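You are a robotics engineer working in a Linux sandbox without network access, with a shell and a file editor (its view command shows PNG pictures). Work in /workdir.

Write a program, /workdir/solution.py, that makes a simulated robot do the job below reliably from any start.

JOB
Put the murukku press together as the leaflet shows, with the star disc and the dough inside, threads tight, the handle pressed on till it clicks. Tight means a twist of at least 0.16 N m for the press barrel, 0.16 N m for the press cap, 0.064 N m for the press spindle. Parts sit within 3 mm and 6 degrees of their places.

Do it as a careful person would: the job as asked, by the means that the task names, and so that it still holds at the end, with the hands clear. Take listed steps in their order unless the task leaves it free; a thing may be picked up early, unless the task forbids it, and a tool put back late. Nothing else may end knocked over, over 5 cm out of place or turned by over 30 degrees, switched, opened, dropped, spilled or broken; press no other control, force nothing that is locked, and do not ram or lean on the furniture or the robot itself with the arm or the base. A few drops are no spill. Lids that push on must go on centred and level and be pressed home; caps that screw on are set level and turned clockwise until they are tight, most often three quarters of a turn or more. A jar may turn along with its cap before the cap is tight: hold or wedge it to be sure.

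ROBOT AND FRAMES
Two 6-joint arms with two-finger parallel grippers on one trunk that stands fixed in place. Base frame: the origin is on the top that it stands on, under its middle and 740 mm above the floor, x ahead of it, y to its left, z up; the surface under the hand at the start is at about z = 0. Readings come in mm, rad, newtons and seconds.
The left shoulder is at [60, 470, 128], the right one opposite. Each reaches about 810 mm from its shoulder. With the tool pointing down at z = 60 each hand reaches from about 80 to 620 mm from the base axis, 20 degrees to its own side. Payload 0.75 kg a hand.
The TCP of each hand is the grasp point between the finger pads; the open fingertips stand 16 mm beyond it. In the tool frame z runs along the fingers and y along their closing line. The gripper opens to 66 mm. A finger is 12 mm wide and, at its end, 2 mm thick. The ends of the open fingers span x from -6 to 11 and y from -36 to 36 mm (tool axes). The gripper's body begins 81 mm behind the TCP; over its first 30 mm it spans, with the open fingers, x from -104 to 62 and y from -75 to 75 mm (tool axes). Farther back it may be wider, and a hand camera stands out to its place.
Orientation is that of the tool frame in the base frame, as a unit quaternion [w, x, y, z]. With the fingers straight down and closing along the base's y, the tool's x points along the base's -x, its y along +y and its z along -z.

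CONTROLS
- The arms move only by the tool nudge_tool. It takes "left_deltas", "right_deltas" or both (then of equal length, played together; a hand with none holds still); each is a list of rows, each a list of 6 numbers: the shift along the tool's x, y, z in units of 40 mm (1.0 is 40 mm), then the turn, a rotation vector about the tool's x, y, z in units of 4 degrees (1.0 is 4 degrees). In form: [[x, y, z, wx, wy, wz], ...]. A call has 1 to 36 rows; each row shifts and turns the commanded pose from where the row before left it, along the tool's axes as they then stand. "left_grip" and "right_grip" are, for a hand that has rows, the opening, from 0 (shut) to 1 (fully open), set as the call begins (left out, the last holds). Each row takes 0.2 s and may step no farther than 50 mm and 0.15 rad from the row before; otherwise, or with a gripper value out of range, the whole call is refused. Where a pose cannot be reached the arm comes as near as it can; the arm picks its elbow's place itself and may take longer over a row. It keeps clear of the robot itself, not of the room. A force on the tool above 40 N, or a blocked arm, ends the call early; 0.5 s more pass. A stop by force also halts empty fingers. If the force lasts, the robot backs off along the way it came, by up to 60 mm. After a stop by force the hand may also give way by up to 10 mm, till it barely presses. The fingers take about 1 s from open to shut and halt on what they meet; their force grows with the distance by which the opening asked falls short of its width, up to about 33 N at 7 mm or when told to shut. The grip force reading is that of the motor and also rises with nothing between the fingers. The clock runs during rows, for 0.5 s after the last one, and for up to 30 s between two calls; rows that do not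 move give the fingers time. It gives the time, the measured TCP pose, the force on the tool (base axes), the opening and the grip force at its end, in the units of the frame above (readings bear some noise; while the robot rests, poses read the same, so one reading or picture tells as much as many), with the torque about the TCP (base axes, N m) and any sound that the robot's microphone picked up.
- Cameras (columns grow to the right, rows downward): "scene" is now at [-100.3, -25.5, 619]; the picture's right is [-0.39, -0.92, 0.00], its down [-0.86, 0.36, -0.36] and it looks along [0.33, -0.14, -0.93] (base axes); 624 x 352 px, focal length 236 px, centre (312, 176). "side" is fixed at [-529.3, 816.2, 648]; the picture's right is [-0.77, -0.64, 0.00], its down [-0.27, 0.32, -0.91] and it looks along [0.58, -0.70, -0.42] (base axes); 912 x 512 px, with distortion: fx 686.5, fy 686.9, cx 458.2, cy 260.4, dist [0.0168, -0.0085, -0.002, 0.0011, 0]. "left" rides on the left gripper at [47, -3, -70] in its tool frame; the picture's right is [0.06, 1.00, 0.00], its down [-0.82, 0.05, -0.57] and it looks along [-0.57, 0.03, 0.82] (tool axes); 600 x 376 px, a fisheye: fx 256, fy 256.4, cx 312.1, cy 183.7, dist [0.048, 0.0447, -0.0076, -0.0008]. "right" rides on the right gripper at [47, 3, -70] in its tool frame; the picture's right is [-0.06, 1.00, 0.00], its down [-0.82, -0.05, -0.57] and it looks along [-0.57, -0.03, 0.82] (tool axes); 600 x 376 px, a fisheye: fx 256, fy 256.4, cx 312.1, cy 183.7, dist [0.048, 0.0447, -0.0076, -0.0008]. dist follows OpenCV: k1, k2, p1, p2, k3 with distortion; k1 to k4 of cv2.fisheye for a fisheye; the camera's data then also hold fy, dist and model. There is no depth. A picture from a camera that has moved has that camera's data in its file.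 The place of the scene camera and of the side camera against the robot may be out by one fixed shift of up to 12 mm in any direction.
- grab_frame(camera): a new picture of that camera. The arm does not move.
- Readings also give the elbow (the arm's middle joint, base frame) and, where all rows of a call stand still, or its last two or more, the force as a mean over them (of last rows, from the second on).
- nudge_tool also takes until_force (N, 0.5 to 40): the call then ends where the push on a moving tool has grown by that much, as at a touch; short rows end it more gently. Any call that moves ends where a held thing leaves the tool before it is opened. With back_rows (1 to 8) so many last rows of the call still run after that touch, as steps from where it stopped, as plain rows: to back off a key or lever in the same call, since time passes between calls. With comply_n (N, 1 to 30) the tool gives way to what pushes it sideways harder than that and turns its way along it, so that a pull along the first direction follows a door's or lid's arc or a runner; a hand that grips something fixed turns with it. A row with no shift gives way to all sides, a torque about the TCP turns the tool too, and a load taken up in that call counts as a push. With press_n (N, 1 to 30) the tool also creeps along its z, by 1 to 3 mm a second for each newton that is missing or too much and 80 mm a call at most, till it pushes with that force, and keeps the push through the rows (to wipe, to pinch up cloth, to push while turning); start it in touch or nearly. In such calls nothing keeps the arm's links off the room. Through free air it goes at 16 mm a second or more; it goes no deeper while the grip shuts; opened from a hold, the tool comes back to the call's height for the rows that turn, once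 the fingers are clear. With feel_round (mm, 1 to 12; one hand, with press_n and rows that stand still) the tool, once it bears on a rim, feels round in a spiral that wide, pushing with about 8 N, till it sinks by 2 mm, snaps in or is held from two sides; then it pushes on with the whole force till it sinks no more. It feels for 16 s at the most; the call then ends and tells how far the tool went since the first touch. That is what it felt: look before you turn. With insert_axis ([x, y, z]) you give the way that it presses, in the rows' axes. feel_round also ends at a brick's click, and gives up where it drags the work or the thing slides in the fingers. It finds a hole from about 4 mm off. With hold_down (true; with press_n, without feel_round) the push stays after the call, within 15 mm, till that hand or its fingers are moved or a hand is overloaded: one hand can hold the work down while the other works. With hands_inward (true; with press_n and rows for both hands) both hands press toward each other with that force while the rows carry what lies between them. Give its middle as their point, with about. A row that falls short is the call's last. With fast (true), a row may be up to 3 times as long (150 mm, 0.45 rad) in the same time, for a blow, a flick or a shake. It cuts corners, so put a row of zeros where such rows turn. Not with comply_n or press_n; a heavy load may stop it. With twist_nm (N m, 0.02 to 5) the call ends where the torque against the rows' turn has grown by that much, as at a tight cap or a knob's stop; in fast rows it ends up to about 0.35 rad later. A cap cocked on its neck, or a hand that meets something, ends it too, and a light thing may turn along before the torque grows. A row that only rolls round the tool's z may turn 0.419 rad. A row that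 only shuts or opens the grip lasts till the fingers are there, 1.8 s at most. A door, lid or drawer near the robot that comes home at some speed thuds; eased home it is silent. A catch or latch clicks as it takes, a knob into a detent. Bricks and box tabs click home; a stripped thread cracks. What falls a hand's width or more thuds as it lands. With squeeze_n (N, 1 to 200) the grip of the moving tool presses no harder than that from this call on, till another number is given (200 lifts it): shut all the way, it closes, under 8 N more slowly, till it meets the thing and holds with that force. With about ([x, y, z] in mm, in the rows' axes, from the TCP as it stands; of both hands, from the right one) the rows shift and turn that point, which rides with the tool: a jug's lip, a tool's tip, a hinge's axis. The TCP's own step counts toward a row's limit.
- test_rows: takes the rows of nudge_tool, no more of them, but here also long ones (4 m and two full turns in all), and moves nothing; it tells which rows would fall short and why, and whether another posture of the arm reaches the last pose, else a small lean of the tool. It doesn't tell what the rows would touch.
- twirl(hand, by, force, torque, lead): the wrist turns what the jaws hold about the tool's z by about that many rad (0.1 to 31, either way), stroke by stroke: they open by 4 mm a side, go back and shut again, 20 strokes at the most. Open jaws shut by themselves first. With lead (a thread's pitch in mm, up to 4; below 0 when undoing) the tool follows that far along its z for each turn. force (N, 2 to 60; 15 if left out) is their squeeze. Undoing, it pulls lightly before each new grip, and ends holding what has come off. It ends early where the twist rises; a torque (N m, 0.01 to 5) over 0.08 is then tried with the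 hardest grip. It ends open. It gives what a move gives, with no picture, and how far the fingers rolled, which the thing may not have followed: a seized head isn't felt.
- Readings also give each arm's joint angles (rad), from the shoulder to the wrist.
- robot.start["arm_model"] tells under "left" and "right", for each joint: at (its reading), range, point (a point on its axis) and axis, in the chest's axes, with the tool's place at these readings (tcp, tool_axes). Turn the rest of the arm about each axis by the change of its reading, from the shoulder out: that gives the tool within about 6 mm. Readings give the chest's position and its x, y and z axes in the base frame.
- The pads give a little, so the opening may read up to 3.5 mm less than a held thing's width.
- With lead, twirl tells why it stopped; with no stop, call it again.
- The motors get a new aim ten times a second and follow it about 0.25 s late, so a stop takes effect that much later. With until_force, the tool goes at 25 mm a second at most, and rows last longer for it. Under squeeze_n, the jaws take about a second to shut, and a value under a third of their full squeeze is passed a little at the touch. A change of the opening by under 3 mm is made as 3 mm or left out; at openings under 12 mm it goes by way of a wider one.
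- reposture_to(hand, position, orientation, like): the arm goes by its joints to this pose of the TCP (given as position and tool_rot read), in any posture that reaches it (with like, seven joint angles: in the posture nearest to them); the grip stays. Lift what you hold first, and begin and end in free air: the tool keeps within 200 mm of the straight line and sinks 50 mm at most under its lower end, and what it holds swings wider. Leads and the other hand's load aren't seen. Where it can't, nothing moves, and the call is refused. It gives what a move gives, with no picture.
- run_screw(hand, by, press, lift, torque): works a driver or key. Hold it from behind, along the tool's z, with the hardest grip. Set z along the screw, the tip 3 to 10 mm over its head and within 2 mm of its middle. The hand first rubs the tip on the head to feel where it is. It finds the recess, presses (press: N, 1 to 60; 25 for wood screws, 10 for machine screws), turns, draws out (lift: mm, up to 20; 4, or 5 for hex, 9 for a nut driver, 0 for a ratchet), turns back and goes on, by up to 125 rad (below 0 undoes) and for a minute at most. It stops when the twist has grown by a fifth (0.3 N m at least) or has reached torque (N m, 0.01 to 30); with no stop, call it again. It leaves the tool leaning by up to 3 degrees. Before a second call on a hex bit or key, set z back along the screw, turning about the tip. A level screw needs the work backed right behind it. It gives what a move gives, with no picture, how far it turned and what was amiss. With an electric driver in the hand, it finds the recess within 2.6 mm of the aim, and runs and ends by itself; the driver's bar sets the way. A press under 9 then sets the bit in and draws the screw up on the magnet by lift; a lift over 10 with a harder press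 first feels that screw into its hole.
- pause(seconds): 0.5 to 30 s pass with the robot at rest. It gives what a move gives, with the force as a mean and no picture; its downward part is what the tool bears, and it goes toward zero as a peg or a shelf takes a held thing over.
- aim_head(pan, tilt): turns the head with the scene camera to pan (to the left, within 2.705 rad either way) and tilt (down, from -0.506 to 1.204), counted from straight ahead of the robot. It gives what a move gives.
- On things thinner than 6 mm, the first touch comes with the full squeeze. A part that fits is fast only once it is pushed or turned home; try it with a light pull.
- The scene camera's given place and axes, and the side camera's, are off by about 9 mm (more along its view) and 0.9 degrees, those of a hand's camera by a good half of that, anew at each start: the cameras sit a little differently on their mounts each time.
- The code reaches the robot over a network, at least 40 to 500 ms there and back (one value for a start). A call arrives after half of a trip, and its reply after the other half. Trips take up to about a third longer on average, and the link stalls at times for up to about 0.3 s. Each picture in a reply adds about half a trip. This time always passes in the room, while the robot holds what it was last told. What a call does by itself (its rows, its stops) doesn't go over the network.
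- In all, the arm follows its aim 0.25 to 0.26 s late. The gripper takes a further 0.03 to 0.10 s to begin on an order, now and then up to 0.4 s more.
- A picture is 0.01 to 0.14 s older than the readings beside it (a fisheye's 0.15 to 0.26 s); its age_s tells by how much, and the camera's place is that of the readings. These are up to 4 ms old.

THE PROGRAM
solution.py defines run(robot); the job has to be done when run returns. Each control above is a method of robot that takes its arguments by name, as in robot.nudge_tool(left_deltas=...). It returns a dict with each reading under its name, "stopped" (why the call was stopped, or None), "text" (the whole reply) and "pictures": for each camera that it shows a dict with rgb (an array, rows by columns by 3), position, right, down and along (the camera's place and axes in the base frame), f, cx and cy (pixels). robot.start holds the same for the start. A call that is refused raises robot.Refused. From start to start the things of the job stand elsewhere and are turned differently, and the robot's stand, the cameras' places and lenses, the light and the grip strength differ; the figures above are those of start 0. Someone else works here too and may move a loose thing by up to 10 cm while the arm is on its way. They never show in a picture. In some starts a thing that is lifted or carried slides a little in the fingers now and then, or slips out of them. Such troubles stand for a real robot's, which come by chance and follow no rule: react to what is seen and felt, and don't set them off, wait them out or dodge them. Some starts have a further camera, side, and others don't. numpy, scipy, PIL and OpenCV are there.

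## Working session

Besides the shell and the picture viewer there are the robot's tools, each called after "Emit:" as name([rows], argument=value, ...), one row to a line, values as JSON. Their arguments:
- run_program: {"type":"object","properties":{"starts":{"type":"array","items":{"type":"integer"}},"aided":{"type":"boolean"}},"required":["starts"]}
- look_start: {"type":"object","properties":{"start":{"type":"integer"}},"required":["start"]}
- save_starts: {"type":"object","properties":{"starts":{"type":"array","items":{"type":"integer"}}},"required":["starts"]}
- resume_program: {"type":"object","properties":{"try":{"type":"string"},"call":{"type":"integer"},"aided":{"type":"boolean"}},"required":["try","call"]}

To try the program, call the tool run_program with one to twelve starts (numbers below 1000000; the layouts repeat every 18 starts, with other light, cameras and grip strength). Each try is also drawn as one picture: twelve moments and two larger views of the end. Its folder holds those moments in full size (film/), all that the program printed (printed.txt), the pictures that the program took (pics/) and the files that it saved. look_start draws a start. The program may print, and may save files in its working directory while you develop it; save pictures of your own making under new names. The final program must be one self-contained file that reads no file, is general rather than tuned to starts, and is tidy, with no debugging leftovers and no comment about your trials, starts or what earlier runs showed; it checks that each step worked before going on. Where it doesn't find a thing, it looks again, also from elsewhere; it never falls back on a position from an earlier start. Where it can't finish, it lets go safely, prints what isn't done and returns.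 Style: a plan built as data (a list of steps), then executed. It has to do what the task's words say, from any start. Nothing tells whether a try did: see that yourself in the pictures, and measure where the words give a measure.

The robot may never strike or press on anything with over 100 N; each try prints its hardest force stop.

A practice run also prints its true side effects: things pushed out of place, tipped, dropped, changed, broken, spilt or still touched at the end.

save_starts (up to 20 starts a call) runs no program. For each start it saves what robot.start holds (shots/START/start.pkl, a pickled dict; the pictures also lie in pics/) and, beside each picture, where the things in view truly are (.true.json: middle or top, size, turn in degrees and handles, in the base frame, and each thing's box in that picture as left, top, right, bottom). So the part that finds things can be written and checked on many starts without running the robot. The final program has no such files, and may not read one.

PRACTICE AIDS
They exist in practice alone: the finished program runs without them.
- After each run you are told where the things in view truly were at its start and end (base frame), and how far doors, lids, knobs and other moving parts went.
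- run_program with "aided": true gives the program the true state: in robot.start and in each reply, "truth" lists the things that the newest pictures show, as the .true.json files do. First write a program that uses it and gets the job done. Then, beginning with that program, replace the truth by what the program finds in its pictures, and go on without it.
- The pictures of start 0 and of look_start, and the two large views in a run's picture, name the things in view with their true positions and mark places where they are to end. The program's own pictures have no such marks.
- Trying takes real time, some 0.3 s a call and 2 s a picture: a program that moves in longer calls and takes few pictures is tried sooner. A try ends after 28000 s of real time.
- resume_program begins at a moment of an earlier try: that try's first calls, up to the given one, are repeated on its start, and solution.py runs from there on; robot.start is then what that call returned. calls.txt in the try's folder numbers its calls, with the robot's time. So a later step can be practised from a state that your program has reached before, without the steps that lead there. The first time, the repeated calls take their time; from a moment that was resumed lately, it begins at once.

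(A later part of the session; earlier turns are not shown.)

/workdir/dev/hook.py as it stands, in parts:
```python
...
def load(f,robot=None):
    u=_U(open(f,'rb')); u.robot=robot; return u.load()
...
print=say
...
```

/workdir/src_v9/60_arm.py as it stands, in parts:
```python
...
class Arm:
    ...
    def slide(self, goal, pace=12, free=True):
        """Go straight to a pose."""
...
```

```bash
cd /workdir && cat src/60_arm.py
```

```text
# ---------------------------------------------------------------------------------------------
# Motion
# ---------------------------------------------------------------------------------------------

def row(a, b):
    """The nudge_tool row from one commanded pose to the next."""
    step = a.step_to(b)
    return [float(v) for v in np.r_[step[:3] @ a.R / 40, step[3:] @ a.R / (4 * DEG)]]


def eased(length, pace):
    """Shares of a way, row by row, that begin and end gently."""
    count = int(np.ceil(length / pace * np.pi / 2)) + 1
    return (1 - np.cos(np.pi * np.arange(1, count + 1) / count)) / 2


class Arm:
    """Moves one hand to true poses.

    A joint rests off its command by gravity and friction. That lag, after turning up and after
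    turning down, is added to the command; what remains is corrected from the readings.
    """

    LAG = np.array([[-5.5, 3, 4, -2, -1.5, -3.5], [5.5, 0, 17, 2, 1.5, 3.5]]) / 1000
    LAG_PER_METRE = np.outer([10, 55], np.eye(6)[1]) / 1000
    STIFFNESS = np.array([43, 265, 227, 10, 37, 10]) * 1000
    LARGE = np.arange(6) < 3

    def __init__(self, robot, world, side):
        self.robot, self.world, self.side = robot, world, side
        self.hand = world.hands[side]
        self.links = self.hand.links
        self.clockwise = self.links.clockwise
        self.reply = robot.start
        self.choice, self.shunned = None, []     # the pose chosen last, and those that led to trouble
        self.lose_step()

    def lag(self, angles):
        points = self.links.forward(angles)[1]
        return self.LAG + self.LAG_PER_METRE * norm((points[4] - points[1])[:2]) / 1000

    def lose_step(self):
        """The command has been set to the measured pose; the next free moves show it more exactly."""
        self.command = self.links.read - np.clip(0, *self.lag(self.links.read))

    def take_in(self, reply):
        self.reply = reply
        self.world.heard += reply["text"].partition("heard:")[2]
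        for hand in self.world.hands.values():
            hand.take_readings(reply)

    def send(self, commands, **options):
        """Play joint commands as rows; tells why they were stopped, if so."""
        poses = [self.links.forward(command)[0] for command in [self.command, *commands]]
        rows, stopped = [row(a, b) for a, b in zip(poses, poses[1:])], None
        while rows and not stopped:
            self.take_in(self.robot.nudge_tool(**{self.side + "_deltas": rows[:36]}, **options))
            rows, stopped = rows[36:], self.reply["stopped"]
            self.command = commands[len(commands) - len(rows) - 1]
            if stopped:
                self.lose_step()
            elif "out of reach" in self.reply["text"]:
                self.regain_step()
                raise Failed(f"the {self.side} arm fell short")
        if "left the tool" in (stopped or ""):
            self.hand.held_width = np.inf
        if self.hand.lost_hold:
            raise Failed(f"the {self.hand.held.name} slipped out of the {self.side} hand")
        return stopped

    def regain_step(self):
        """Command the arm to where it is."""
        position, orientation, angles = (self.reply[f"{self.side}_{key}"] for key in ("position", "tool_rot", "joint angles"))
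        self.command = self.links.read
        with contextlib.suppress(self.robot.Refused):
            self.take_in(self.robot.reposture_to(hand=self.side, position=position, orientation=orientation, like=angles))

    def angles_for(self, pose, near=None):
        """The joint readings at which the tool truly has this pose, or None."""
        links = self.links
        near = links.read if near is None else near
        angles = links.inverse((pose @ self.hand.own.inv()).shifted(-links.shift), near + links.offsets)
        if angles is None:
            return None
        angles = angles - links.offsets
        inside = (angles > links.limits[:, 0] + 0.05) & (angles < links.limits[:, 1] - 0.05)
        plain = angles[2] > 0.28 and abs(angles[3]) < 2.5 and angles[4] > 0.2
        return angles if inside.all() and plain else None

    def posture_for(self, pose):
        """As angles_for, but whatever the posture is now."""
        guess = self.links.guess(pose.shifted(-self.links.shift))
        return None if guess is None else self.angles_for(pose, guess - self.links.offsets)

    def posture_over(self, point, roll=0.0):
        """Joint readings for the fingers straight down at a point, with a given roll of the wrist."""
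        dx, dy = (point - self.links.points[0])[:2]
        angles = self.posture_for(hand_at(point, np.arctan2(dy, dx)))
        return None if angles is None else np.r_[angles[:5], roll]

    def pose_at(self, angles):
        return self.links.forward(angles + self.links.offsets)[0].shifted(self.links.shift) @ self.hand.own

    def drive(self, path, free=True, **options):
        """Go through a list of joint readings. Unless free, something may hold the tool back."""
        links, commands = self.links, [self.command]
        start = turned_at = links.read
        way = np.zeros(6)
        for angles in path:
            turning = abs(angles - turned_at) > 0.0008
            way[turning] = np.sign(angles - turned_at)[turning]
            turned_at = np.where(turning, angles, turned_at)
            up, down = self.lag(angles)
            commands.append(np.where(way > 0, angles - up, np.where(way < 0, angles - down, commands[-1])))
        if free:
            # Left at the verge of sliding, the large joints would creep on.
            commands += [commands[-1]] * 2 + [np.where(self.LARGE, angles - (up + down) / 2, commands[-1])]
        stopped = self.send(commands[1:], **options)
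        if stopped or (free and norm(np.array(self.reply[self.side + "_force"])) > 12):
            raise Failed(f"the {self.side} hand met something")
        if free:
            miss = links.read - path[-1]
            trust = np.where((abs(links.read - start) > 0.03) | (abs(miss) > 0.012), 0.85, 0.6)
            self.command = self.command + miss * trust * (way != 0)

    def press(self, force, rows=3):
        """Bear down where the tool is, with no push to any side."""
        angles = self.links.read
        (up, down), J = self.lag(angles), self.links.rates(angles)[1]
        wrench = np.r_[self.reply[self.side + "_force"], 1000 * np.array(self.reply[self.side + "_torque"])]
        goal = angles - (up + down) / 2
        goal[1:3] = (self.command + wrench @ J / self.STIFFNESS)[1:3]
        goal[1] += (force > 0 and wrench[2] < 2) * (down - up)[1] / 2
        goal -= force * J[2] / self.STIFFNESS
        rows = max(rows, int(norm(goal - self.command) / 0.03))
        self.send([*np.linspace(self.command, goal, rows + 1)[1:], goal, goal])

    def turn(self, angle, pace, sink=0.0, **options):
        """Roll the tool clockwise and lower it by sink on the way."""
        change = np.zeros(6)
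        change[1], change[5] = -sink / self.links.rates(self.links.read)[1][2, 1], self.clockwise * angle
        count = int(np.ceil(abs(angle) / pace))
        return self.send(np.linspace(self.command, self.command + change, count + 1)[1:], **options)

    def flick(self, shift):
        """Dart toward a shift, and come to rest half way."""
        turn = np.linalg.solve(self.links.rates(self.links.read)[1], np.r_[shift, 0, 0, 0])
        self.drive([self.links.read + share * turn for share in (1, 0.5, 0.5)], free=False, fast=True)

    def slide(self, goal, pace=12, free=True):
        """Go straight to a pose."""
        start = self.hand.pose
        step, path = start.step_to(goal), [self.links.read]
        for share in eased(max(norm(step[:3]), norm(step[3:]) * pace / 0.11), pace):
            path.append(self.angles_for(start.moved(step * share), path[-1]))
            if path[-1] is None:
                raise Failed(f"the {self.side} arm cannot reach {goal.p.round()}")
        self.drive(path[1:], free)

    def settle(self, goal, within=1.0, tip=(0, 0, 0), height=1.5):
        """Bring the tool, or a point that rides with it, to a pose closely. Gives the miss."""
        for attempt in range(9):
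            pose = self.hand.pose
            step, lever = pose.step_to(goal), pose.R @ tip
            miss = step[:3] + np.cross(step[3:], lever)
            slack = 1 + attempt / 4
            coarse = (abs(miss[2]) > height * slack or norm(miss[:2]) > 3.5 * slack
                      or norm(step[3:5]) > 1.2 * DEG * slack or abs(miss[:2] @ pose.R[:2, 2]) > within * slack)
            turned = abs(step[5]) > 1.2 * DEG
            if attempt == 8 or not (coarse or turned or norm(miss[:2]) > within):
                return miss
            # The large joints stick, so the wrist takes over what is too fine for them.
            J = self.links.rates(self.links.read + self.links.offsets)[1]
            J[:3] += np.cross(J[3:].T, lever).T
            weights = np.array([1, 1, 0.7, 40, 40, 20])
            J, wanted = J * weights[:, None], np.r_[miss, step[3:]] * weights
            turn = np.linalg.solve(J.T @ J + np.eye(6), J.T @ wanted)
            used = abs(turn) > np.array([3, 3, 3, 0, 0, 12]) / 1000
            used &= coarse | ~self.LARGE
            turn[:] = 0
            turn[used] = np.linalg.solve(J[:, used].T @ J[:, used] + np.eye(used.sum()), J[:, used].T @ wanted)
            self.drive([self.links.read + turn * share for share in eased(norm(miss), 6)])

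    def reach(self, goal, within=1.0, pace=12, **tolerances):
        self.slide(goal, pace)
        return self.settle(goal, within, **tolerances)

    def grip(self, width, squeeze=200):
        self.send([self.command], **{self.side + "_grip": min(width / 66, 1.0), "squeeze_n": squeeze})
        self.send([self.command] * 2)
        return self.hand.width

    def gaps(self, angles, obstacles, width=None):
        """Distances of hand, forearm and load from the table and from each obstacle."""
        hand, pose = self.hand, self.pose_at(angles)
        points = pose @ hand_shape(round(hand.width if width is None else width)).surface
        joints = self.links.forward(angles + self.links.offsets)[1] + self.links.shift
        forearm = np.linspace(joints[2], joints[4], 10)[:, None] + 35 * np.vstack([np.eye(3), -np.eye(3)])
        points = np.vstack([points, *forearm])
        if hand.held:
            points = np.vstack([points, pose @ hand.held.own @ hand.held.shape.surface])
        return np.array([points[:, 2].min()] + [shape.gap(at.local(points)) for shape, at in obstacles])

    def strain(self, angles, roll=None):
        """A cost for a posture with the wrist wrung, nearly straight, or far from a given roll."""
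        rolled = angles[5]
        return (3 * abs(angles[3]) + 40 * max(0.5 - angles[4], angles[4] - 2.0, 0) + 200 * max(abs(rolled) - 2.92, 0)
                + (2 * abs(rolled) + abs(rolled - self.links.read[5]) if roll is None else 3 * abs(rolled - roll)))

    def choose(self, options, but=(), width=lambda key: None, roll=None, penalty=lambda key: 0):
        """Of some options, each a list of tool poses, the key of that with most room and least strain."""
        obstacles, best, chosen = self.world.obstacles(self.hand, but), np.inf, None
        for key in sorted(options, key=penalty):
            if penalty(key) > best:
                break
            postures = [self.posture_for(pose) for pose in options[key]]
            if all(angles is not None for angles in postures):
                gaps = np.min([self.gaps(angles, obstacles, width(key)) for angles in postures], axis=0)
                steps = [options[key][0].step_to(pose) for pose in self.shunned]
                cost = (penalty(key) + self.strain(postures[0], roll) + (np.maximum(25 - gaps, 0) ** 2).sum() / 12
                        + 20 * sum(norm(step[:3]) < 8 and norm(step[3:]) < 20 * DEG for step in steps))
                if gaps[0] > -2 and gaps[1:].min() > 0.5 and cost < best:
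                    best, chosen = cost, key
        if chosen is None:
            raise Failed(f"no room for the {self.side} hand")
        self.choice = options[chosen][0]
        return chosen

    def shun_choice(self):
        if self.choice:
            self.shunned.append(self.choice)
        self.choice = None

    def has_room(self, pose, room):
        angles = self.posture_for(pose)
        return angles is not None and self.gaps(angles, self.world.obstacles(self.hand)).min() > room

    def between(self, a, b):
        """Joint readings row by row from a to b."""
        poses = [self.links.forward(a + (b - a) * share)[0] for share in np.linspace(0, 1, 5)]
        steps = np.array([p.step_to(q) for p, q in zip(poses, poses[1:])])
        length = 4 * max(norm(steps[:, :3]).max() / 32, norm(steps[:, 3:]).max() / 0.125)
        return [a + (b - a) * share for share in eased(length, 1)]

    def rise_to(self, height):
        """Lift the hand by shoulder and wrist, which works even where the arm is stretched."""
        ways = [self.links.read - lift * np.array([0, 1, 0, 0, 0.7, 0]) for lift in np.arange(0, 0.45, 0.02)]
        goal = min(ways, key=lambda angles: abs(self.pose_at(angles).p[2] - height))
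        self.drive(self.between(self.links.read, goal))

    def travel(self, goal, margin=15):
        """Go to a pose, or to joint readings, by the shortest route that keeps clear of everything."""
        goal = self.posture_for(goal) if isinstance(goal, Pose) else goal
        if goal is None:
            raise Failed(f"the {self.side} arm does not reach so far")
        obstacles, start = self.world.obstacles(self.hand), self.links.read

        nodes = {("start", 0): start, ("goal", 0): goal}
        for (end, _), angles in list(nodes.items()):
            pose = self.pose_at(angles)
            nodes |= {(end, rise): self.angles_for(pose.raised(rise), angles) for rise in (25, 55, 90, 130, 180)}
            if pose.tilt < 160 * DEG:
                nodes |= {(end, -back): self.angles_for(drawn_back(pose, back), angles) for back in (50, 110)}
        for x, y, z in itertools.product((-40, 130, 220), (130, 250), (170, 260)):
            nodes["via", x, y, z] = self.posture_over(np.array([x, SIDE[self.side] * y, z]), (start[5] + goal[5]) / 2)
        places = {key: self.pose_at(angles).p for key, angles in nodes.items() if angles is not None}
        ups, downs, vias = ([key for key in places if key[0] == kind] for kind in ("start", "goal", "via"))
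        routes = [list(dict.fromkeys([("start", 0), up, *via, down, ("goal", 0)]))
                  for up in ups for down in downs for via in [()] + [(v,) for v in vias]]
        routes.sort(key=lambda route: sum(norm(places[a] - places[b]) + 30 for a, b in zip(route, route[1:])))
        ends = {key: self.gaps(nodes[key], obstacles).min() for key in (("start", 0), ("goal", 0))}

        @functools.lru_cache(maxsize=None)
        def lack(a, b):
            """How much a leg comes nearer than it should; close to a tight end less is asked."""
            worst = 0.0
            for angles in self.between(nodes[a], nodes[b])[::-1]:
                place = self.pose_at(angles).p
                asked = min([margin] + [gap - 2 + 0.2 * norm(place - places[key]) for key, gap in ends.items()])
                worst = max(worst, asked - self.gaps(angles, obstacles).min())
                if worst > 0.6 * margin:
                    break
            return worst

        for allowed in (0, 0.3 * margin, 0.6 * margin):
            for route in routes:
                legs = list(zip(route, route[1:]))
                if all(lack(a, b) <= allowed for a, b in legs):
                    return self.drive([angles for a, b in legs for angles in self.between(nodes[a], nodes[b])])
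        raise Failed(f"no clear way for the {self.side} hand to {places['goal', 0].round()}")
```

```bash
cd /workdir && sed -n 120,303p src/30_shapes.py; cat dev/lib.py dev/show.sh dev/res.sh; cat dev/t_slide.py
```

```text
SOCKET = Pose((-75, 0, 12))
PEG = Tube(0, 3.5, 10, 22, Pose((40, 0, 0)))
LEAFLET_FACE = Pose((0, 0, 0), rot(31 * DEG * EY))

SHAPES = {
    "ring": Shape(
        15,
        [Tube(25.4, 30, 0, 12), Tube(28, 30, 12, 15), Tube(17.5, 30, 0, 4)]
        + [solid for turn in (Pose(), upright((0, 0, 0), np.pi)) for solid in (
            Box((30, -4, 0), (62, 4, 14), turn), Box((-25, -4, -10), (0, 4, 0), turn @ WING_SLOPE),
            Box((48, -4, 0), (62, 4, 20), turn))],
        [rim(30, 15), rim(30, 0), rim(17.5, 4, hole=True), wall(30, 1, 14),
         *chain(*WING_TOP), *chain(*half_turned(WING_TOP))],
        [("brass", circle(21, 4.4, 12), circle(28.8, 15.4), circle(30.4, 8)),
         ("brass", [(s * x, 0, z) for s in (1, -1) for x, z in ((38, 18), (45, 21), (52, 24), (57, 23))]),
         ("table|brass", circle(9, 2, 8)),
         ("table", lattice([-48, 48], [-16, 16], [8]), lattice([-16, 0, 16], [-39, 39], [6]))], period=np.pi),
    "disc": Shape(
        3, [Tube(0, 24.5, 0, 3)], [rim(24.5, 3), rim(24.5, 0)],
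        [("yellow", circle(14, 3, 10), circle(20.5, 3)), ("table|wood|grey|dark", circle(30, 1))]),
    "barrel": Shape(
        105, [Tube(23.2, 25, 0, 91), Tube(23.2, 24.3, 91, 105)],
        [rim(23.2, 105.2, hole=True), rim(24.3, 105.3), wall(25.1, 10, 88), rim(25, 0)],
        [("dark", circle(8, 105, 8), circle(17, 105, 14)), ("lit", circle(24, 105.4, 24)),
         ("cool", circle(24, 105.4)), ("lit", circle(33, 105))]),
    "dough": Shape(
        70, [Tube(0, 18.7, 4, 66), Tube(0, 14.9, 0, 70)],
        [rim(18.7, 66), rim(14.9, 70.3), rim(18.7, 4), wall(18.8, 5, 64)],
        [("dough", circle(6, 70.4, 6), circle(12, 70.4, 12)), ("dough|wood", circle(19.1, 45), circle(19.1, 20)),
         ("bright", circle(9, 72, 10)), ("cool", circle(27, 66), circle(30, 6))]),
    "piston": Shape(
        31, [Tube(0, 21, 0, 18), Tube(0, 7, 18, 31)], [rim(21, 18), rim(21, 0), wall(21, 1, 17), rim(7, 31)],
        [("red", circle(11, 18.4, 8), circle(17, 18.4, 14)), ("cool", circle(27, 15))]),
    "cap": Shape(
        26, [Tube(25.5, 28.5, 0, 15), Tube(4.5, 28.5, 12, 15), Tube(4.5, 10, 15, 23), Tube(7, 10, 23, 26)],
        [rim(28.5, 15), rim(28.8, 0), wall(28.8, 1, 14), rim(10, 26), rim(7, 26, hole=True)],
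        [("brass", circle(24, 15.4)), ("brass", circle(14, 15.4, 12)), ("table|dark", circle(36, 12))]),
    "spindle": Shape(
        101, [Tube(0, 3.3, 0, 72.4), Tube(0, 10.8, 72.4, 87.2), Tube(0, 4, 87.2, 97), Tube(0, 2.7, 97, 101)],
        [rim(10.8, 87.2), rim(10.8, 72.4), wall(11, 73, 86), wall(3.3, 3, 70), wall(4.1, 88, 96), rim(2.7, 101),
         rim(3.1, -0.1)],
        [("grey", circle(6.5, 87.6, 8), circle(9, 87.6, 12)), ("table|wood|brass", circle(15.5, 84))]),
    "handle": Shape(
        32, [Tube(0, 8.8, 0, 16)] + [solid for half in BAR for solid in (
            Tube(0, 7.4, 0, 50, half), Tube(0, 8.4, 0, 6, half), Tube(0, 8.5, 42, 50, half), Tube(0, 6, 50, 55, half))],
        [rim(8.9, 0), wall(8.9, 1, 11)] + [outline for half in BAR for outline in (
            wall(8.9, 0, 20, half, -1.6), wall(7.3, 20, 50, half, 1.6), wall(8.9, 50, 55, half, -2.9),
            rim(6, 55, frame=half))],
        [("brown", lattice(np.linspace(-36, 36, 7), [-3, 3], [32.4])),
         ("brown", lattice([-50, -46, 46, 50], [-2, 2], [32.4])),
         ("table|wood|grey", lattice([-44, -28, 28, 44], [-15, 15], [24])),
         ("table|wood|grey", lattice([-63, 63], [-3, 3], [24]))], period=np.pi),
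    "saucer": Shape(12, [Tube(0, 44, 0, 5), Tube(44, 54, 7, 8.5), Tube(54, 61.1, 10.5, 12)], [rim(61.1, 12)],
                    [("grey", circle(44, 9), circle(55, 12.4)), ("table", circle(69, 10))]),
    "disc holder": board(250, [Tube(0, 12, 10, 26, Pose((x, 0, 0))) for x in (-83, 0, 83)]
                         + [Tube(0, 24.5, 26, 28.5, Pose((x, 0, 0))) for x in (-83, 83)]),
    "spindle holder": board(220, [Tube(4.5, 14, -2, 26, SOCKET), PEG]),
    "leaflet": Shape(
        0, [Box((0, -210, 0), (5, 210, 310), LEAFLET_FACE), Box((0, -210, 0), (190, 210, 4))], [],
        [("white", LEAFLET_FACE @ lattice([-1], np.linspace(-196, 196, 11), [14])),
         ("table", lattice([-14], np.linspace(-196, 196, 11), [0])),
         ("white", LEAFLET_FACE @ lattice([-1], [-196, 196], [14, 40, 70, 100])),
         ("table|dark", LEAFLET_FACE @ lattice([-1], [-228, 228], [10, 30, 55, 80]))], period=2 * np.pi),
}


class Part(typing.NamedTuple):
    """How a part is handled. Heights in the press are those of its underside over the table."""

    side: str           # the hand that fetches it, if it can
    grasp: float        # height of the TCP over its underside
    width: float
    squeeze: float
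    lift: float         # straight up, to get it off where it stands
    support: str        # what it goes into or onto
    entry: float        # height at which it meets the support
    inside: float       # height below which it has surely gone in
    rest: float         # height at which it is let go, or begins to turn
    home: float         # height at the end
    turns: float = 0    # of its thread, till it is tight
    twist: float = 0    # N m that it is tightened with


PARTS = {
    "ring": Part("right", 19, 60, 200, 15, "", 0, 0, 0, 0),
    "disc": Part("left", 10, 49, 15, 18, "ring", 23, 23, 23, 4),
    "barrel": Part("left", 95, 50, 200, 15, "ring", 15, 13, 11, 7, 2, 0.25),
    "dough": Part("left", 72, 36, 4, 20, "barrel", 112, 108, 59, 7),
    "piston": Part("right", 36, 14, 25, 15, "barrel", 112, 108, 81, 77),
    "cap": Part("right", 18, 58, 200, 15, "barrel", 112, 109, 106, 102, 2, 0.25),
    "spindle": Part("right", 86, 22, 200, 40, "cap", 128, 123.3, 121, 109, 3, 0.11),
    "handle": Part("right", 24, 17, 200, 28, "spindle", 210, 205, 199, 197),
}


class Toppled(Shape):
    """A part in a pose that it may land in. Its patches are what shows of it, and round it, from above."""

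    def __init__(self, shape, turn, material, marks=()):
        turn = rot(np.array(turn) * DEG)
        low, high = (shape.surface @ turn.T).min(0), (shape.surface @ turn.T).max(0)
        rest = Pose(-np.r_[(low + high)[:2] / 2, low[2]], turn)
        xs, ys = (np.arange(-int(size / 2) - 10, size / 2 + 10) for size in (high - low)[:2])
        points = lattice(xs, ys, [0])
        for step in 2.0 ** np.arange(6, -1, -1):
            probes = points + step * EZ
            points[shape.cuts(rest.local(probes), rest.local(probes + 200 * EZ), 0), 2] += step
        covered = (points[:, 2] > 0).astype(np.uint8).reshape(len(xs), len(ys))
        depth, away = (cv2.distanceTransform(mask, cv2.DIST_L2, 3).ravel() for mask in (covered, 1 - covered))
        points[:, 2] = np.where(depth > 0, points[:, 2] + 1.2, (high - low)[2] / 2)
        random = np.random.default_rng(0)
        patches = [(kind, rest.local(random.permutation(points[chosen & (side * points[:, 0] > 0)])[:24]))
                   for kind, chosen in ((material, depth > 2), ("~" + material, (away > 6) & (away < 9)))
                   for side in (1, -1)]
        super().__init__(shape.height, shape.solids, [*shape.outlines, *marks], patches, 2 * np.pi, rest)


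WING_BOTTOM = [(31, 4, 0), (62, 4, 0), (62, -4, 0), (31, -4, 0)]
BARREL_MARKS = [rim(25.1, 7.5), rim(24.5, 97)]
BARREL_GROOVES = 70.5, 89.5     # they tell its upper end from its lower one
CAP_MARKS = [rim(25.5, -0.2, hole=True), rim(4.5, 11.7, hole=True)]
LANDINGS = {
    "ring": [((0, 180, 0), "brass", [rim(17.5, -0.2, hole=True), *chain(*WING_BOTTOM), *chain(*half_turned(WING_BOTTOM))])],
    "disc": [((0, 70, 0), "brass")],
    "barrel": [((0, 90, 0), "steel", BARREL_MARKS)],
    "dough": [((0, 90, 0), "dough")],
    "piston": [((0, turn, 0), "red") for turn in (90, 137)],
    "cap": [((0, turn, 0), "brass", CAP_MARKS) for turn in (90, 150, 180)],
    "spindle": [((0, 85, 0), "steel")],
    "handle": [((90, 0, 0), "brown|brass")],
}


@functools.lru_cache(maxsize=None)
def toppled(name):
    return [Toppled(SHAPES[name], *landing) for landing in LANDINGS.get(name, ())]


# The piston can also stick askew in the barrel's mouth.
ASKEW = Toppled(SHAPES["piston"], (0, 60, 0), "red", [wall(7, 19, 30)])


# Corners of one finger at opening 0 (tool axes): tip, tip's far corner, far edge, outer edge.
TIP, FAR_TIP, FAR_EDGE, OUTER_EDGE = np.array(
    [(8.71, 0.42, 16.32), (-1.03, -0.13, 14.94), (-23.29, 6.1, -45.35), (16.5, 20.21, -25.38)])


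def both_fingers(points, width):
    return [(points + width / 2 * EY) * (1, side, 1) for side in (1, -1)]


def open_fingers(width):
    """The fingers as the camera on the same hand sees them."""
    corners = TIP + 0.7 * (OUTER_EDGE - TIP), TIP, FAR_TIP, FAR_TIP + 0.75 * (FAR_EDGE - FAR_TIP)
    one, other = both_fingers(np.array(corners), width)
    inside = np.vstack([np.linspace(TIP + (-4, 1, -6), FAR_EDGE + (4, 2, 12), 10),
                        np.linspace(TIP + (0, 1, -10), OUTER_EDGE + (-2, -5, 10), 8)])
    beside = np.vstack([np.linspace(FAR_TIP + (-3, -3, 0), FAR_EDGE + (0, -6, 15), 10),
                        np.linspace(TIP + (0, 3, 3), OUTER_EDGE + (-1, -2, 14), 8)])
    return Shape(0, [Box((0, 0, -90), (1, 1, -89))], chain(*one) + chain(*other[::-1]),
                 [("dark", *both_fingers(inside, width)), ("lit", *both_fingers(beside, width))])


def finger_outlines(width):
    corners = np.array([TIP, OUTER_EDGE + (1, -3, 3), (22, 50, -22), (22, 55, -60), (-30, 60, -66),
                        (-30, 7, -66), FAR_EDGE, FAR_TIP, TIP])
    return both_fingers(np.vstack([np.linspace(a, b, 10) for a, b in zip(corners, corners[1:])]), width)


@functools.lru_cache(maxsize=None)
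def hand_shape(width):
    """The gripper in the tool's axes."""
    def finger(x0, x1, y0, y1, z0, z1):
        return [Box((x0, width / 2 + y0, z0), (x1, width / 2 + y1, z1)),
                Box((x0, -width / 2 - y1, z0), (x1, -width / 2 - y0, z1))]
    return Shape(0, finger(-5, 11, 0, 6, 2, 16) + finger(-10, 14, 0, 13, -12, 2) + finger(-16, 17, 0, 21, -27, -12)
                 + finger(-24, 20, 4, 32, -50, -27) + finger(-27, 20, 6, 42, -81, -50)
                 + [Box((-35, -75, -112), (25, 75, -81)), Box((-110, -22, -145), (-20, 22, -95)),
                    Box((25, -16, -100), (62, 16, -64)), Box((-32, -34, -235), (32, 34, -112))])


ARM_BASE = Shape(0, [Tube(0, 105, 0, 25), Tube(0, 75, 0, 230), Box((-200, -65, 0), (0, 65, 75))])
MAST = Shape(0, [Tube(0, 50, 0, 44), Tube(0, 38, 44, 105),
                 Box((-19, -19, -10), (19, 19, 520), Pose((-15, 0, 105), rot(-18.2 * DEG * EY)))])
import glob,sys,pickle,json,time
for _f in sorted(glob.glob('/workdir/src/*.py')): exec(compile(open(_f).read(),_f,'exec'))
np.set_printoptions(precision=2,suppress=True,linewidth=170)
TN={'press foot ring':'ring','star disc':'disc','roll of dough':'dough','press piston':'piston','press barrel':'barrel','press cap':'cap','press spindle':'spindle','press handle':'handle','steel saucer':'saucer','spindle holder':'spindle holder','disc holder':'disc holder','murukku press leaflet':'leaflet'}
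def truth(T):
    o={}
    for t in T:
        if t['name'] in TN:
            n=TN[t['name']]; p=np.array([*t['centre'][:2],t['foot_top_z'][0]]); y=t['yaw']*DEG
            if n=='leaflet': y+=np.pi/2; p=p-82*heading(y)
            o[n]=upright(p,y)
    return o
def start_truth(st):
    return truth([t for f in glob.glob(f'/workdir/shots/{st}/pics/*.true.json') for t in json.load(open(f))['things']])
def draw(W,pic,sights=None,scale=2,patches=False):
    im=cv2.resize((255*(pic.rgb[...,::-1]/255.)**.75).astype(np.uint8),None,fx=scale,fy=scale,interpolation=cv2.INTER_CUBIC)
    for s in (W.sights if sights is None else sights):
        v=s.camera.pose.inv()@s.thing.pose
        for u in pic.project(v@s.X): cv2.circle(im,tuple(np.round((u+.5)*scale-.5).astype(int)),1,(0,255,0),-1)
        if patches:
            for k,(m,p) in enumerate(s.patches):
                for u in pic.project(v@p): cv2.circle(im,tuple(np.round((u+.5)*scale-.5).astype(int)),1,[(0,0,255),(255,0,255),(255,255,0),(0,255,255)][k%4],-1)
    return im
_h=open('/workdir/dev/hook.py').read(); exec(_h[:_h.index('REC=None')])
def look(run,n):
    """world before the fit, the picture, and the truth of that call"""
    d=sorted(glob.glob(f'/workdir/runs/{run}*'))[0]; W,pic,things=load(glob.glob(f'{d}/looks/{int(n):03d}_*.pkl')[0])
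    p=Picture.__new__(Picture); p.__dict__.update(pic.__dict__)
    im=p.rgb.astype(np.float32); r,g,b=np.moveaxis(cv2.GaussianBlur(im,(0,0),0.7),2,0)
    p.tones=np.dstack([(r+g+b)/3,r-b,g-(r+b)/2]); p.colour=np.dstack([np.log((r+4)/(g+4)),np.log((b+4)/(g+4)),np.log(g+4)])-p.table_colour
    return W,p
def looks(run):
    d=sorted(glob.glob(f'/workdir/runs/{run}*'))[0]; return sorted((int(f.split('/')[-1].split('_')[0]),f.split('_')[-1][:-4]) for f in glob.glob(d+'/looks/*.pkl'))
def polar(W,pic,pose,z,r0,r1,ppm=20):
    """plane z of a thing, unwrapped; the angle begins at the side away from the camera"""
    cam=W.camera(pic).pose; e=pose.local(cam.p); a=np.arctan2(e[1],e[0])+np.pi+np.linspace(0,2*np.pi,720)
    r=np.arange(r0,r1,1/ppm)[:,None]; X=np.stack([r*np.cos(a),r*np.sin(a),0*r*a+z],-1)
    im=pic.sample(pic.rgb[...,::-1].copy(),pic.project(cam.local(pose@X)),cv2.INTER_CUBIC).copy()
    for k in range(int(np.ceil(r0)),int(r1)+1):
        y=int((k-r0)*ppm); im[y:y+1,::12]=(0,255,0); cv2.putText(im,str(k),(2,y+4),0,.35,(0,255,255),1)
    return im
Thing.fallen=False

class _Robot:
    start=None
def job_at(run,n):
    W,p=look(run,n); j=Job.__new__(Job); j.world=W; j.robot=_Robot(); j.arms={s:Arm(j.robot,W,s) for s in SIDE}
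    j.left,j.right,j.ring=j.arms['left'],j.arms['right'],W['ring']; j.wedged=None; j.turned={}; j.origins={}; j.pictures={p.camera:p}
    return j
#!/bin/bash
# show.sh run from to [width]
awk -v a=$2 -v b=$3 '{n=-1; if($1 ~ /^[0-9]+$/) n=$1+0; else if($1=="LOOK"){split($2,x,"_"); n=x[1]+0} else if($1==">>>") n=substr($2,2)+0; if(n>=a&&n<=b) print}' $(ls -d /workdir/runs/$1* | head -1)/calls.log | sed -E 's/ (discH|spinH|sauc):[0-9.]+//g; s/ t=\[[^]]*\]//; s/nudge //; s/squeeze_n/sq/; s/^   LOOK /  L/' | cut -c1-${4:-230}
#!/bin/bash
# res.sh run call [dev files]
r=$1; n=$2; shift; shift
cd /workdir && ./build.py dev/hook.py "$@" && sed -i "s#^RESUME=None#RESUME='/workdir/runs/$r/state_$n.pkl'#" solution.py && python3 -c "import solution"
exec(open('/workdir/dev/lib.py').read())
import re,multiprocessing as mp
def one(f):
    run=f.split('/')[1]; out=[]; prev={}
    for l in open(f):
        m=re.match(r'\s+LOOK (\d+)_(left|right)',l)
        if not m: continue
        try: W,p=look(run,m[1])
        except Exception: return out
        h=W.hands[m[2]]; t=h.held
        if not t: continue
        e=re.search(t.name[:4]+r':([0-9.]+)\[(.*?)\](MOVED\S*)?',l)
        cam,bl=W.camera(p),W.blockers(p); s=Sight(t,p,cam,bl)
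        if not s.telling: continue
        J=t.relative(cam); a,near=s.search(J@W.belief.P@J.T)
        t.loosen(spread(2.5,5,3,5*bool(t.shape.period)),about=t.own.inv().p)
        b,far=s.search(J@W.belief.P@J.T)
        def fitting(step):
            v=s.view@Pose().moved(step); pl,w=p.edges(v@s.X,s.T@v.R.T,2); X=v@s.X
            return np.mean((abs((pl*X).sum(1)*p.focal[0]/norm(X))<1)*w)
        px=norm(s._pixels(s.X,a[None])-s._pixels(s.X,b[None])).mean()
        err=np.array([float(v) for v in e[2].split(',')]) if e else None
        jump=norm(err-prev[t.name]) if e and t.name in prev else -1
        if e: prev[t.name]=err
        out.append((run,int(m[1]),t.name,near,far,fitting(a),fitting(b),px,jump,e[3] if e else 'MISS',s.colour_match(a[None])[0],s.colour_match(b[None])[0]))
    return out
if __name__=='__main__':
    fs=sorted(glob.glob('runs/039*/calls.log')+glob.glob('runs/04[2-9]*/calls.log')+glob.glob('runs/05*/calls.log'))
    with mp.get_context('fork').Pool(2) as P: R=sum(P.map(one,fs),[])
    pickle.dump(R,open('/tmp/slide.pkl','wb')); print(len(R))
    for r in sorted(R,key=lambda r:(r[2],r[3])):
        if r[4]>r[3]+0.1: print('%s %d %s near %.2f far %.2f fit %.2f %.2f px %.1f jump %.1f %s col %.2f %.2f'%r)
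    for n in PARTS: print(n,np.percentile([r[3] for r in R if r[2]==n],[2,10,50]),np.percentile([r[5] for r in R if r[2]==n],[2,10,50]))
```

```bash
cd /workdir && python3 - <<'E'
import pickle,numpy as np
R=pickle.load(open('/tmp/slide.pkl','rb'))
print(len(R))
for r in sorted(R,key=lambda r:(r[2],r[5])):
    if r[4]>r[3]+0.1 and r[2]!='handle': print('%s %d %s near %.2f far %.2f fit %.2f %.2f px %.1f jump %.1f %s col %.2f %.2f'%r)
H=[r for r in R if r[2]=='handle' and r[4]>r[3]+0.1]
print(len(H),len([r for r in R if r[2]=='handle']))
for r in sorted(H,key=lambda r:r[5]-r[6])[:22]: print('%s %d %s near %.2f far %.2f fit %.2f %.2f px %.1f jump %.1f %s col %.2f %.2f'%r)
for n in set(r[2] for r in R): print(n,np.percentile([r[3] for r in R if r[2]==n],[2,10,50]).round(2),np.percentile([r[5] for r in R if r[2]==n],[2,10,50]).round(2),np.percentile([r[10] for r in R if r[2]==n],[2,10,50]).round(2))
E
sed -n 1,60p src/20_picture.py; ls runs | tail -20
```

```text
1734
046_start54 151 barrel near 0.80 far 0.96 fit 0.12 0.10 px 19.2 jump -1.0 MISS col 0.77 0.87
046_start56 198 barrel near 1.14 far 1.50 fit 0.24 0.63 px 13.1 jump 8.5 MOVED[-16,1,4][-1,-9,0] col 0.92 0.94
052_start76 141 barrel near 1.20 far 1.47 fit 0.27 0.61 px 7.2 jump 4.0 MOVED[-9,0,0][0,-6,0] col 0.90 0.91
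046_start61 94 barrel near 1.11 far 1.43 fit 0.38 0.60 px 11.6 jump -1.0 MOVED[2,2,14][-1,0,0] col 0.71 0.84
039_start44 85 barrel near 1.28 far 1.48 fit 0.38 0.64 px 5.4 jump 3.7 MOVED[-7,0,2][1,-4,0] col 0.92 0.91
046_start205 224 barrel near 1.34 far 1.59 fit 0.39 0.68 px 6.6 jump 1.7 MOVED[5,0,0][0,3,0] col 0.92 0.93
039_start41 90 barrel near 1.53 far 1.64 fit 0.46 0.51 px 2.2 jump 1.5 None col 0.87 0.90
046_start56 182 barrel near 1.49 far 1.60 fit 0.48 0.48 px 4.7 jump 3.9 MOVED[7,1,-2][0,3,0] col 0.93 0.94
046_start56 185 barrel near 1.41 far 1.54 fit 0.51 0.58 px 5.5 jump 4.3 MOVED[6,0,-3][0,3,0] col 0.89 0.90
052_start76 128 barrel near 1.46 far 1.59 fit 0.56 0.47 px 4.7 jump 1.9 MOVED[5,0,1][0,3,0] col 0.87 0.91
046_start54 240 barrel near 1.48 far 1.67 fit 0.57 0.60 px 5.1 jump 2.3 None col 0.90 0.93
039_start44 80 barrel near 1.40 far 1.53 fit 0.58 0.67 px 2.8 jump 2.1 None col 0.83 0.84
039_start44 72 barrel near 1.40 far 1.54 fit 0.61 0.81 px 4.1 jump 2.3 MOVED[4,0,-2][0,2,0] col 0.78 0.83
039_start39 270 cap near 1.39 far 1.65 fit 0.12 0.64 px 2.8 jump 2.5 None col 1.00 1.00
046_start61 573 cap near 1.32 far 1.55 fit 0.15 0.60 px 4.0 jump 1.6 None col 1.00 1.00
042_start51 325 cap near 1.54 far 1.66 fit 0.16 0.65 px 2.0 jump 3.1 None col 1.00 1.00
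046_start54 634 cap near 1.34 far 1.51 fit 0.24 0.38 px 2.4 jump 2.0 MOVED[0,0,2][1,4,0] col 1.00 1.00
039_start43 236 cap near 1.36 far 1.52 fit 0.34 0.62 px 1.9 jump 1.3 MOVED[0,0,2][2,4,0] col 1.00 1.00
046_start61 498 cap near 1.47 far 1.63 fit 0.36 0.66 px 2.4 jump 0.4 None col 1.00 1.00
039_start37 271 cap near 1.50 far 1.63 fit 0.36 0.66 px 3.1 jump 0.6 None col 1.00 1.00
049_start79 60 disc near 1.43 far 1.80 fit 0.13 0.88 px 3.3 jump 2.0 None col 1.00 1.00
042_start49 64 disc near 1.59 far 1.76 fit 0.34 0.90 px 4.2 jump 1.7 None col 1.00 1.00
052_start68 68 disc near 1.68 far 1.81 fit 0.61 0.55 px 6.6 jump 3.2 MOVED[3,0,-2][1,-5,0] col 1.00 1.00
052_start77 33 disc near 1.69 far 1.79 fit 0.69 0.77 px 1.7 jump 0.8 None col 1.00 1.00
052_start68 65 disc near 1.65 far 1.75 fit 0.76 0.53 px 11.8 jump 7.4 MOVED[6,0,-4][3,-8,0] col 1.00 0.99
046_start55 403 dough near 1.34 far 1.63 fit 0.10 0.35 px 6.3 jump 4.8 MOVED[3,1,-6][0,-5,-1] col 0.99 0.97
046_start54 387 dough near 1.35 far 1.49 fit 0.22 0.45 px 6.5 jump 5.2 MOVED[8,0,-8][1,3,1] col 1.00 0.90
051_start65 253 dough near 1.32 far 1.59 fit 0.24 0.60 px 5.0 jump 4.5 MOVED[8,0,0][0,7,0] col 0.98 0.92
046_start57 373 dough near 1.28 far 1.43 fit 0.24 0.39 px 2.8 jump 6.9 MOVED[0,3,4][-2,1,0] col 0.84 0.90
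050_start64 326 dough near 1.06 far 1.20 fit 0.28 0.17 px 18.9 jump -1.0 MISS col 0.75 0.94
051_start64 292 dough near 1.35 far 1.54 fit 0.31 0.47 px 6.1 jump 6.5 MOVED[-5,-3,8][2,2,0] col 0.81 0.92
050_start64 400 dough near 1.22 far 1.40 fit 0.32 0.45 px 3.4 jump 4.1 MOVED[-2,-5,4][5,-1,0] col 0.77 0.81
046_start61 347 dough near 1.50 far 1.64 fit 0.35 0.75 px 2.8 jump 2.8 MOVED[5,0,-2][0,3,0] col 1.00 0.95
039_start43 167 dough near 1.42 far 1.60 fit 0.39 0.75 px 3.2 jump 1.6 MOVED[1,0,5][0,1,0] col 0.97 0.98
039_start43 164 dough near 1.44 far 1.55 fit 0.52 0.42 px 1.4 jump 2.2 None col 0.87 0.94
046_start54 321 dough near 1.50 far 1.69 fit 0.69 0.64 px 2.3 jump -1.0 MOVED[0,0,6][0,-1,0] col 0.93 0.99
051_start66 352 piston near 1.11 far 1.49 fit 0.06 0.40 px 8.8 jump 2.4 MOVED[3,-7,8][7,8,3] col 0.99 0.97
049_start58 361 piston near 0.70 far 1.83 fit 0.17 0.71 px 31.3 jump 13.0 MOVED[12,-1,10][1,-14,2] col 0.50 1.00
042_start45 240 piston near 1.15 far 1.65 fit 0.28 0.79 px 8.2 jump 1.2 MOVED[0,0,9][0,0,0] col 0.76 1.00
049_start79 275 piston near 1.41 far 1.66 fit 0.36 0.73 px 5.1 jump 0.7 MOVED[0,0,5][0,0,0] col 0.88 1.00
051_start65 556 piston near 1.60 far 1.77 fit 0.37 0.75 px 3.9 jump 0.6 MOVED[-4,2,5][-5,-10,1] col 0.95 0.96
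051_start62 616 piston near 1.61 far 1.72 fit 0.46 0.65 px 3.2 jump 1.7 MOVED[-2,0,1][-1,-6,0] col 1.00 1.00
046_start61 470 piston near 1.53 far 1.65 fit 0.59 0.65 px 3.3 jump 4.1 MOVED[3,-1,-3][0,1,0] col 0.94 0.98
050_start64 501 piston near 1.52 far 1.64 fit 0.69 0.05 px 1.8 jump 4.0 MOVED[0,0,0][6,0,2] col 0.68 0.96
039_start42 322 spindle near 0.95 far 1.06 fit 0.71 0.36 px 19.1 jump 11.4 MOVED[-3,-1,12][0,-3,0] col 0.42 0.83
54 212
046_start61 772 handle near 0.55 far 1.16 fit 0.17 0.91 px 7.1 jump 0.2 MOVED[0,0,1][0,1,4] col 0.29 0.37
052_start71 505 handle near 1.04 far 1.23 fit 0.26 0.95 px 3.5 jump 3.5 None col 0.38 0.42
039_start44 438 handle near 0.73 far 1.17 fit 0.18 0.81 px 7.7 jump 1.3 MOVED[1,0,0][0,0,3] col 0.52 0.47
052_start76 492 handle near 0.76 far 1.20 fit 0.16 0.68 px 7.4 jump 3.1 MOVED[0,0,1][0,0,4] col 0.54 0.54
042_start49 461 handle near 1.10 far 1.35 fit 0.45 0.79 px 3.6 jump 2.2 MOVED[0,-1,-1][3,0,-2] col 0.34 0.62
046_start54 800 handle near 1.02 far 1.27 fit 0.36 0.70 px 4.8 jump 0.7 None col 0.42 0.55
042_start50 465 handle near 1.38 far 1.48 fit 0.87 0.91 px 1.1 jump -1.0 None col 0.63 0.71
052_start71 533 handle near 1.29 far 1.48 fit 0.73 0.75 px 13.2 jump 1.4 None col 0.55 0.84
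039_start38 493 handle near 1.34 far 1.45 fit 0.81 0.78 px 1.9 jump 1.0 None col 0.64 0.84
039_start40 464 handle near 1.24 far 1.40 fit 0.89 0.86 px 2.1 jump 0.9 None col 0.50 0.69
042_start48 430 handle near 1.04 far 1.15 fit 0.94 0.90 px 2.2 jump 1.6 None col 0.26 0.35
052_start74 434 handle near 0.94 far 1.10 fit 0.83 0.78 px 4.4 jump 1.2 None col 0.21 0.44
052_start67 468 handle near 1.31 far 1.48 fit 0.87 0.80 px 3.2 jump 1.5 MOVED[0,-3,0][8,0,0] col 0.51 0.73
052_start67 613 handle near 1.11 far 1.27 fit 0.70 0.62 px 3.0 jump 1.1 None col 0.43 0.62
052_start67 485 handle near 1.36 far 1.49 fit 0.74 0.61 px 5.2 jump 2.2 MOVED[1,-2,-1][6,0,0] col 0.58 0.76
052_start76 508 handle near 1.07 far 1.18 fit 0.88 0.74 px 2.4 jump 0.4 None col 0.34 0.50
052_start71 578 handle near 1.24 far 1.37 fit 0.96 0.82 px 2.5 jump 0.9 None col 0.43 0.62
052_start67 598 handle near 1.10 far 1.23 fit 0.89 0.73 px 6.1 jump 1.7 MOVED[-2,-1,0][3,0,0] col 0.35 0.51
052_start71 528 handle near 1.23 far 1.39 fit 0.95 0.79 px 2.3 jump 0.8 None col 0.46 0.66
052_start76 495 handle near 1.13 far 1.29 fit 0.91 0.76 px 2.8 jump 1.2 None col 0.39 0.62
052_start67 495 handle near 1.26 far 1.51 fit 0.75 0.60 px 3.3 jump 1.4 None col 0.53 0.83
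052_start77 476 handle near 0.97 far 1.13 fit 0.46 0.31 px 23.1 jump -1.0 MISS col 0.30 0.71
piston [1.42 1.58 1.66] [0.36 0.61 0.75] [0.85 0.94 1.  ]
handle [0.83 0.98 1.13] [0.36 0.74 0.88] [0.13 0.23 0.37]
disc [1.65 1.69 1.76] [0.62 0.74 0.87] [1. 1. 1.]
spindle [0.79 0.82 0.98] [0.41 0.5  0.63] [0.26 0.33 0.47]
cap [1.45 1.53 1.6 ] [0.18 0.48 0.65] [0.95 0.99 1.  ]
dough [1.28 1.48 1.61] [0.24 0.47 0.76] [0.83 0.88 0.96]
ring [1.62 1.64 1.69] [0.5  0.64 0.72] [0.85 0.87 0.92]
barrel [1.27 1.43 1.54] [0.38 0.51 0.68] [0.79 0.85 0.91]
# ---------------------------------------------------------------------------------------------
# Pictures
# ---------------------------------------------------------------------------------------------

def band(x, a, b, c, d):
    return ramp(x, a, b) * ramp(x, d, c)


# How well a pixel fits a material, from log(R/G), log(B/G) and log(G), each less the table's.
MATERIALS = {
    "table": lambda a, b, g: band(a, -0.2, -0.1, 0.1, 0.2) * ramp(b, -0.22, -0.1) * ramp(g, -1.0, -0.6),
    "brass": lambda a, b, g: band(a, 0.05, 0.15, 0.68, 0.82) * ramp(b, -0.5, -0.72),
    "yellow": lambda a, b, g: band(a, 0.05, 0.15, 0.65, 0.78) * ramp(b, -0.65, -0.85),
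    "red": lambda a, b, g: ramp(a, 0.6, 0.85) * ramp(b, -0.62, -0.45),
    "orange": lambda a, b, g: band(a, 0.5, 0.65, 1.0, 1.15) * ramp(b, -0.4, -0.55),
    "brown": lambda a, b, g: band(a, 0.5, 0.62, 1.05, 1.25) * ramp(g, 0.1, -0.15) * ramp(b, -0.9, -0.7),
    "wood": lambda a, b, g: band(a, 0.25, 0.35, 0.58, 0.7) * band(b, -0.9, -0.75, -0.4, -0.28),
    "dough": lambda a, b, g: band(a, 0.1, 0.2, 0.43, 0.53) * band(b, -0.8, -0.66, -0.42, -0.3),
    "grey": lambda a, b, g: (band(a, 0.06, 0.15, 0.32, 0.42) * band(b, -0.48, -0.36, -0.12, -0.04)
                             * ramp(g, -0.6, -0.25)),
    "steel": lambda a, b, g: band(a, 0.07, 0.13, 0.32, 0.4) * band(b, -0.42, -0.34, -0.11, -0.05) * ramp(g, -1.2, -0.8),
    "white": lambda a, b, g: band(a, 0.06, 0.15, 0.34, 0.42) * ramp(b, -0.45, -0.36) * ramp(g, 0.2, 0.4),
    "dark": lambda a, b, g: ramp(g, -0.3, -0.8) * ramp(a, 0.5, 0.35),
    "lit": lambda a, b, g: ramp(g, -0.75, -0.35),
    "bright": lambda a, b, g: ramp(g, -0.1, 0.3),
    "cool": lambda a, b, g: ramp(b, -0.5, -0.35) * ramp(a, 0.5, 0.38),
}


class Picture:
    """One camera frame: its lens, its colours and its edges. Points are in the camera's axes."""

    def __init__(self, camera, data, table_colour=None):
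        self.camera, self.rgb = camera, data["rgb"]
        self.height, self.width = self.rgb.shape[:2]
        self.lens = np.array(data["dist"]) if data.get("model") == "fisheye" else None
        self.focal = np.array([data["f"], data.get("fy", data["f"])])
        self.centre = np.array([data["cx"], data["cy"]])
        axes = np.stack([data["right"], data["down"], data["along"]], 1)
        self.given = Pose(data["position"], Rotation.from_matrix(axes).as_matrix())
        image = self.rgb.astype(np.float32)
        r, g, b = np.moveaxis(cv2.GaussianBlur(image, (0, 0), 0.7), 2, 0)
        self.tones = np.dstack([(r + g + b) / 3, r - b, g - (r + b) / 2])
        colour = np.dstack([np.log((r + 4) / (g + 4)), np.log((b + 4) / (g + 4)), np.log(g + 4)])
        downward = self.given.R[2, 2] < -0.55 or table_colour is None
        self.table_colour = self._table_colour(colour, table_colour) if downward else table_colour
        self.colour = colour - self.table_colour
        self.maps = {}
        self.usable = np.zeros((self.height, self.width), np.uint8)
        self.usable[3:-3, 3:-3] = 1
        if self.lens is not None:
            rows, columns = np.indices(self.usable.shape)
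            self.usable[np.hypot(columns - self.centre[0], rows - self.centre[1]) > 285] = 0

    @staticmethod
    def _table_colour(colour, earlier):
        """The table top is the bluest large surface; it serves as the white balance."""
        pixels = colour[::3, ::3].reshape(-1, 3)
        pixels = pixels[pixels[:, 2] > 3.8]
        blueness = pixels[:, 1] - pixels[:, 0]
049_start79
050_start62
050_start63
050_start64
051_start62
051_start64
051_start65
051_start66
052_start67
052_start68
052_start69
052_start70
052_start71
052_start72
052_start73
052_start74
052_start75
052_start76
052_start77
052_start78
```

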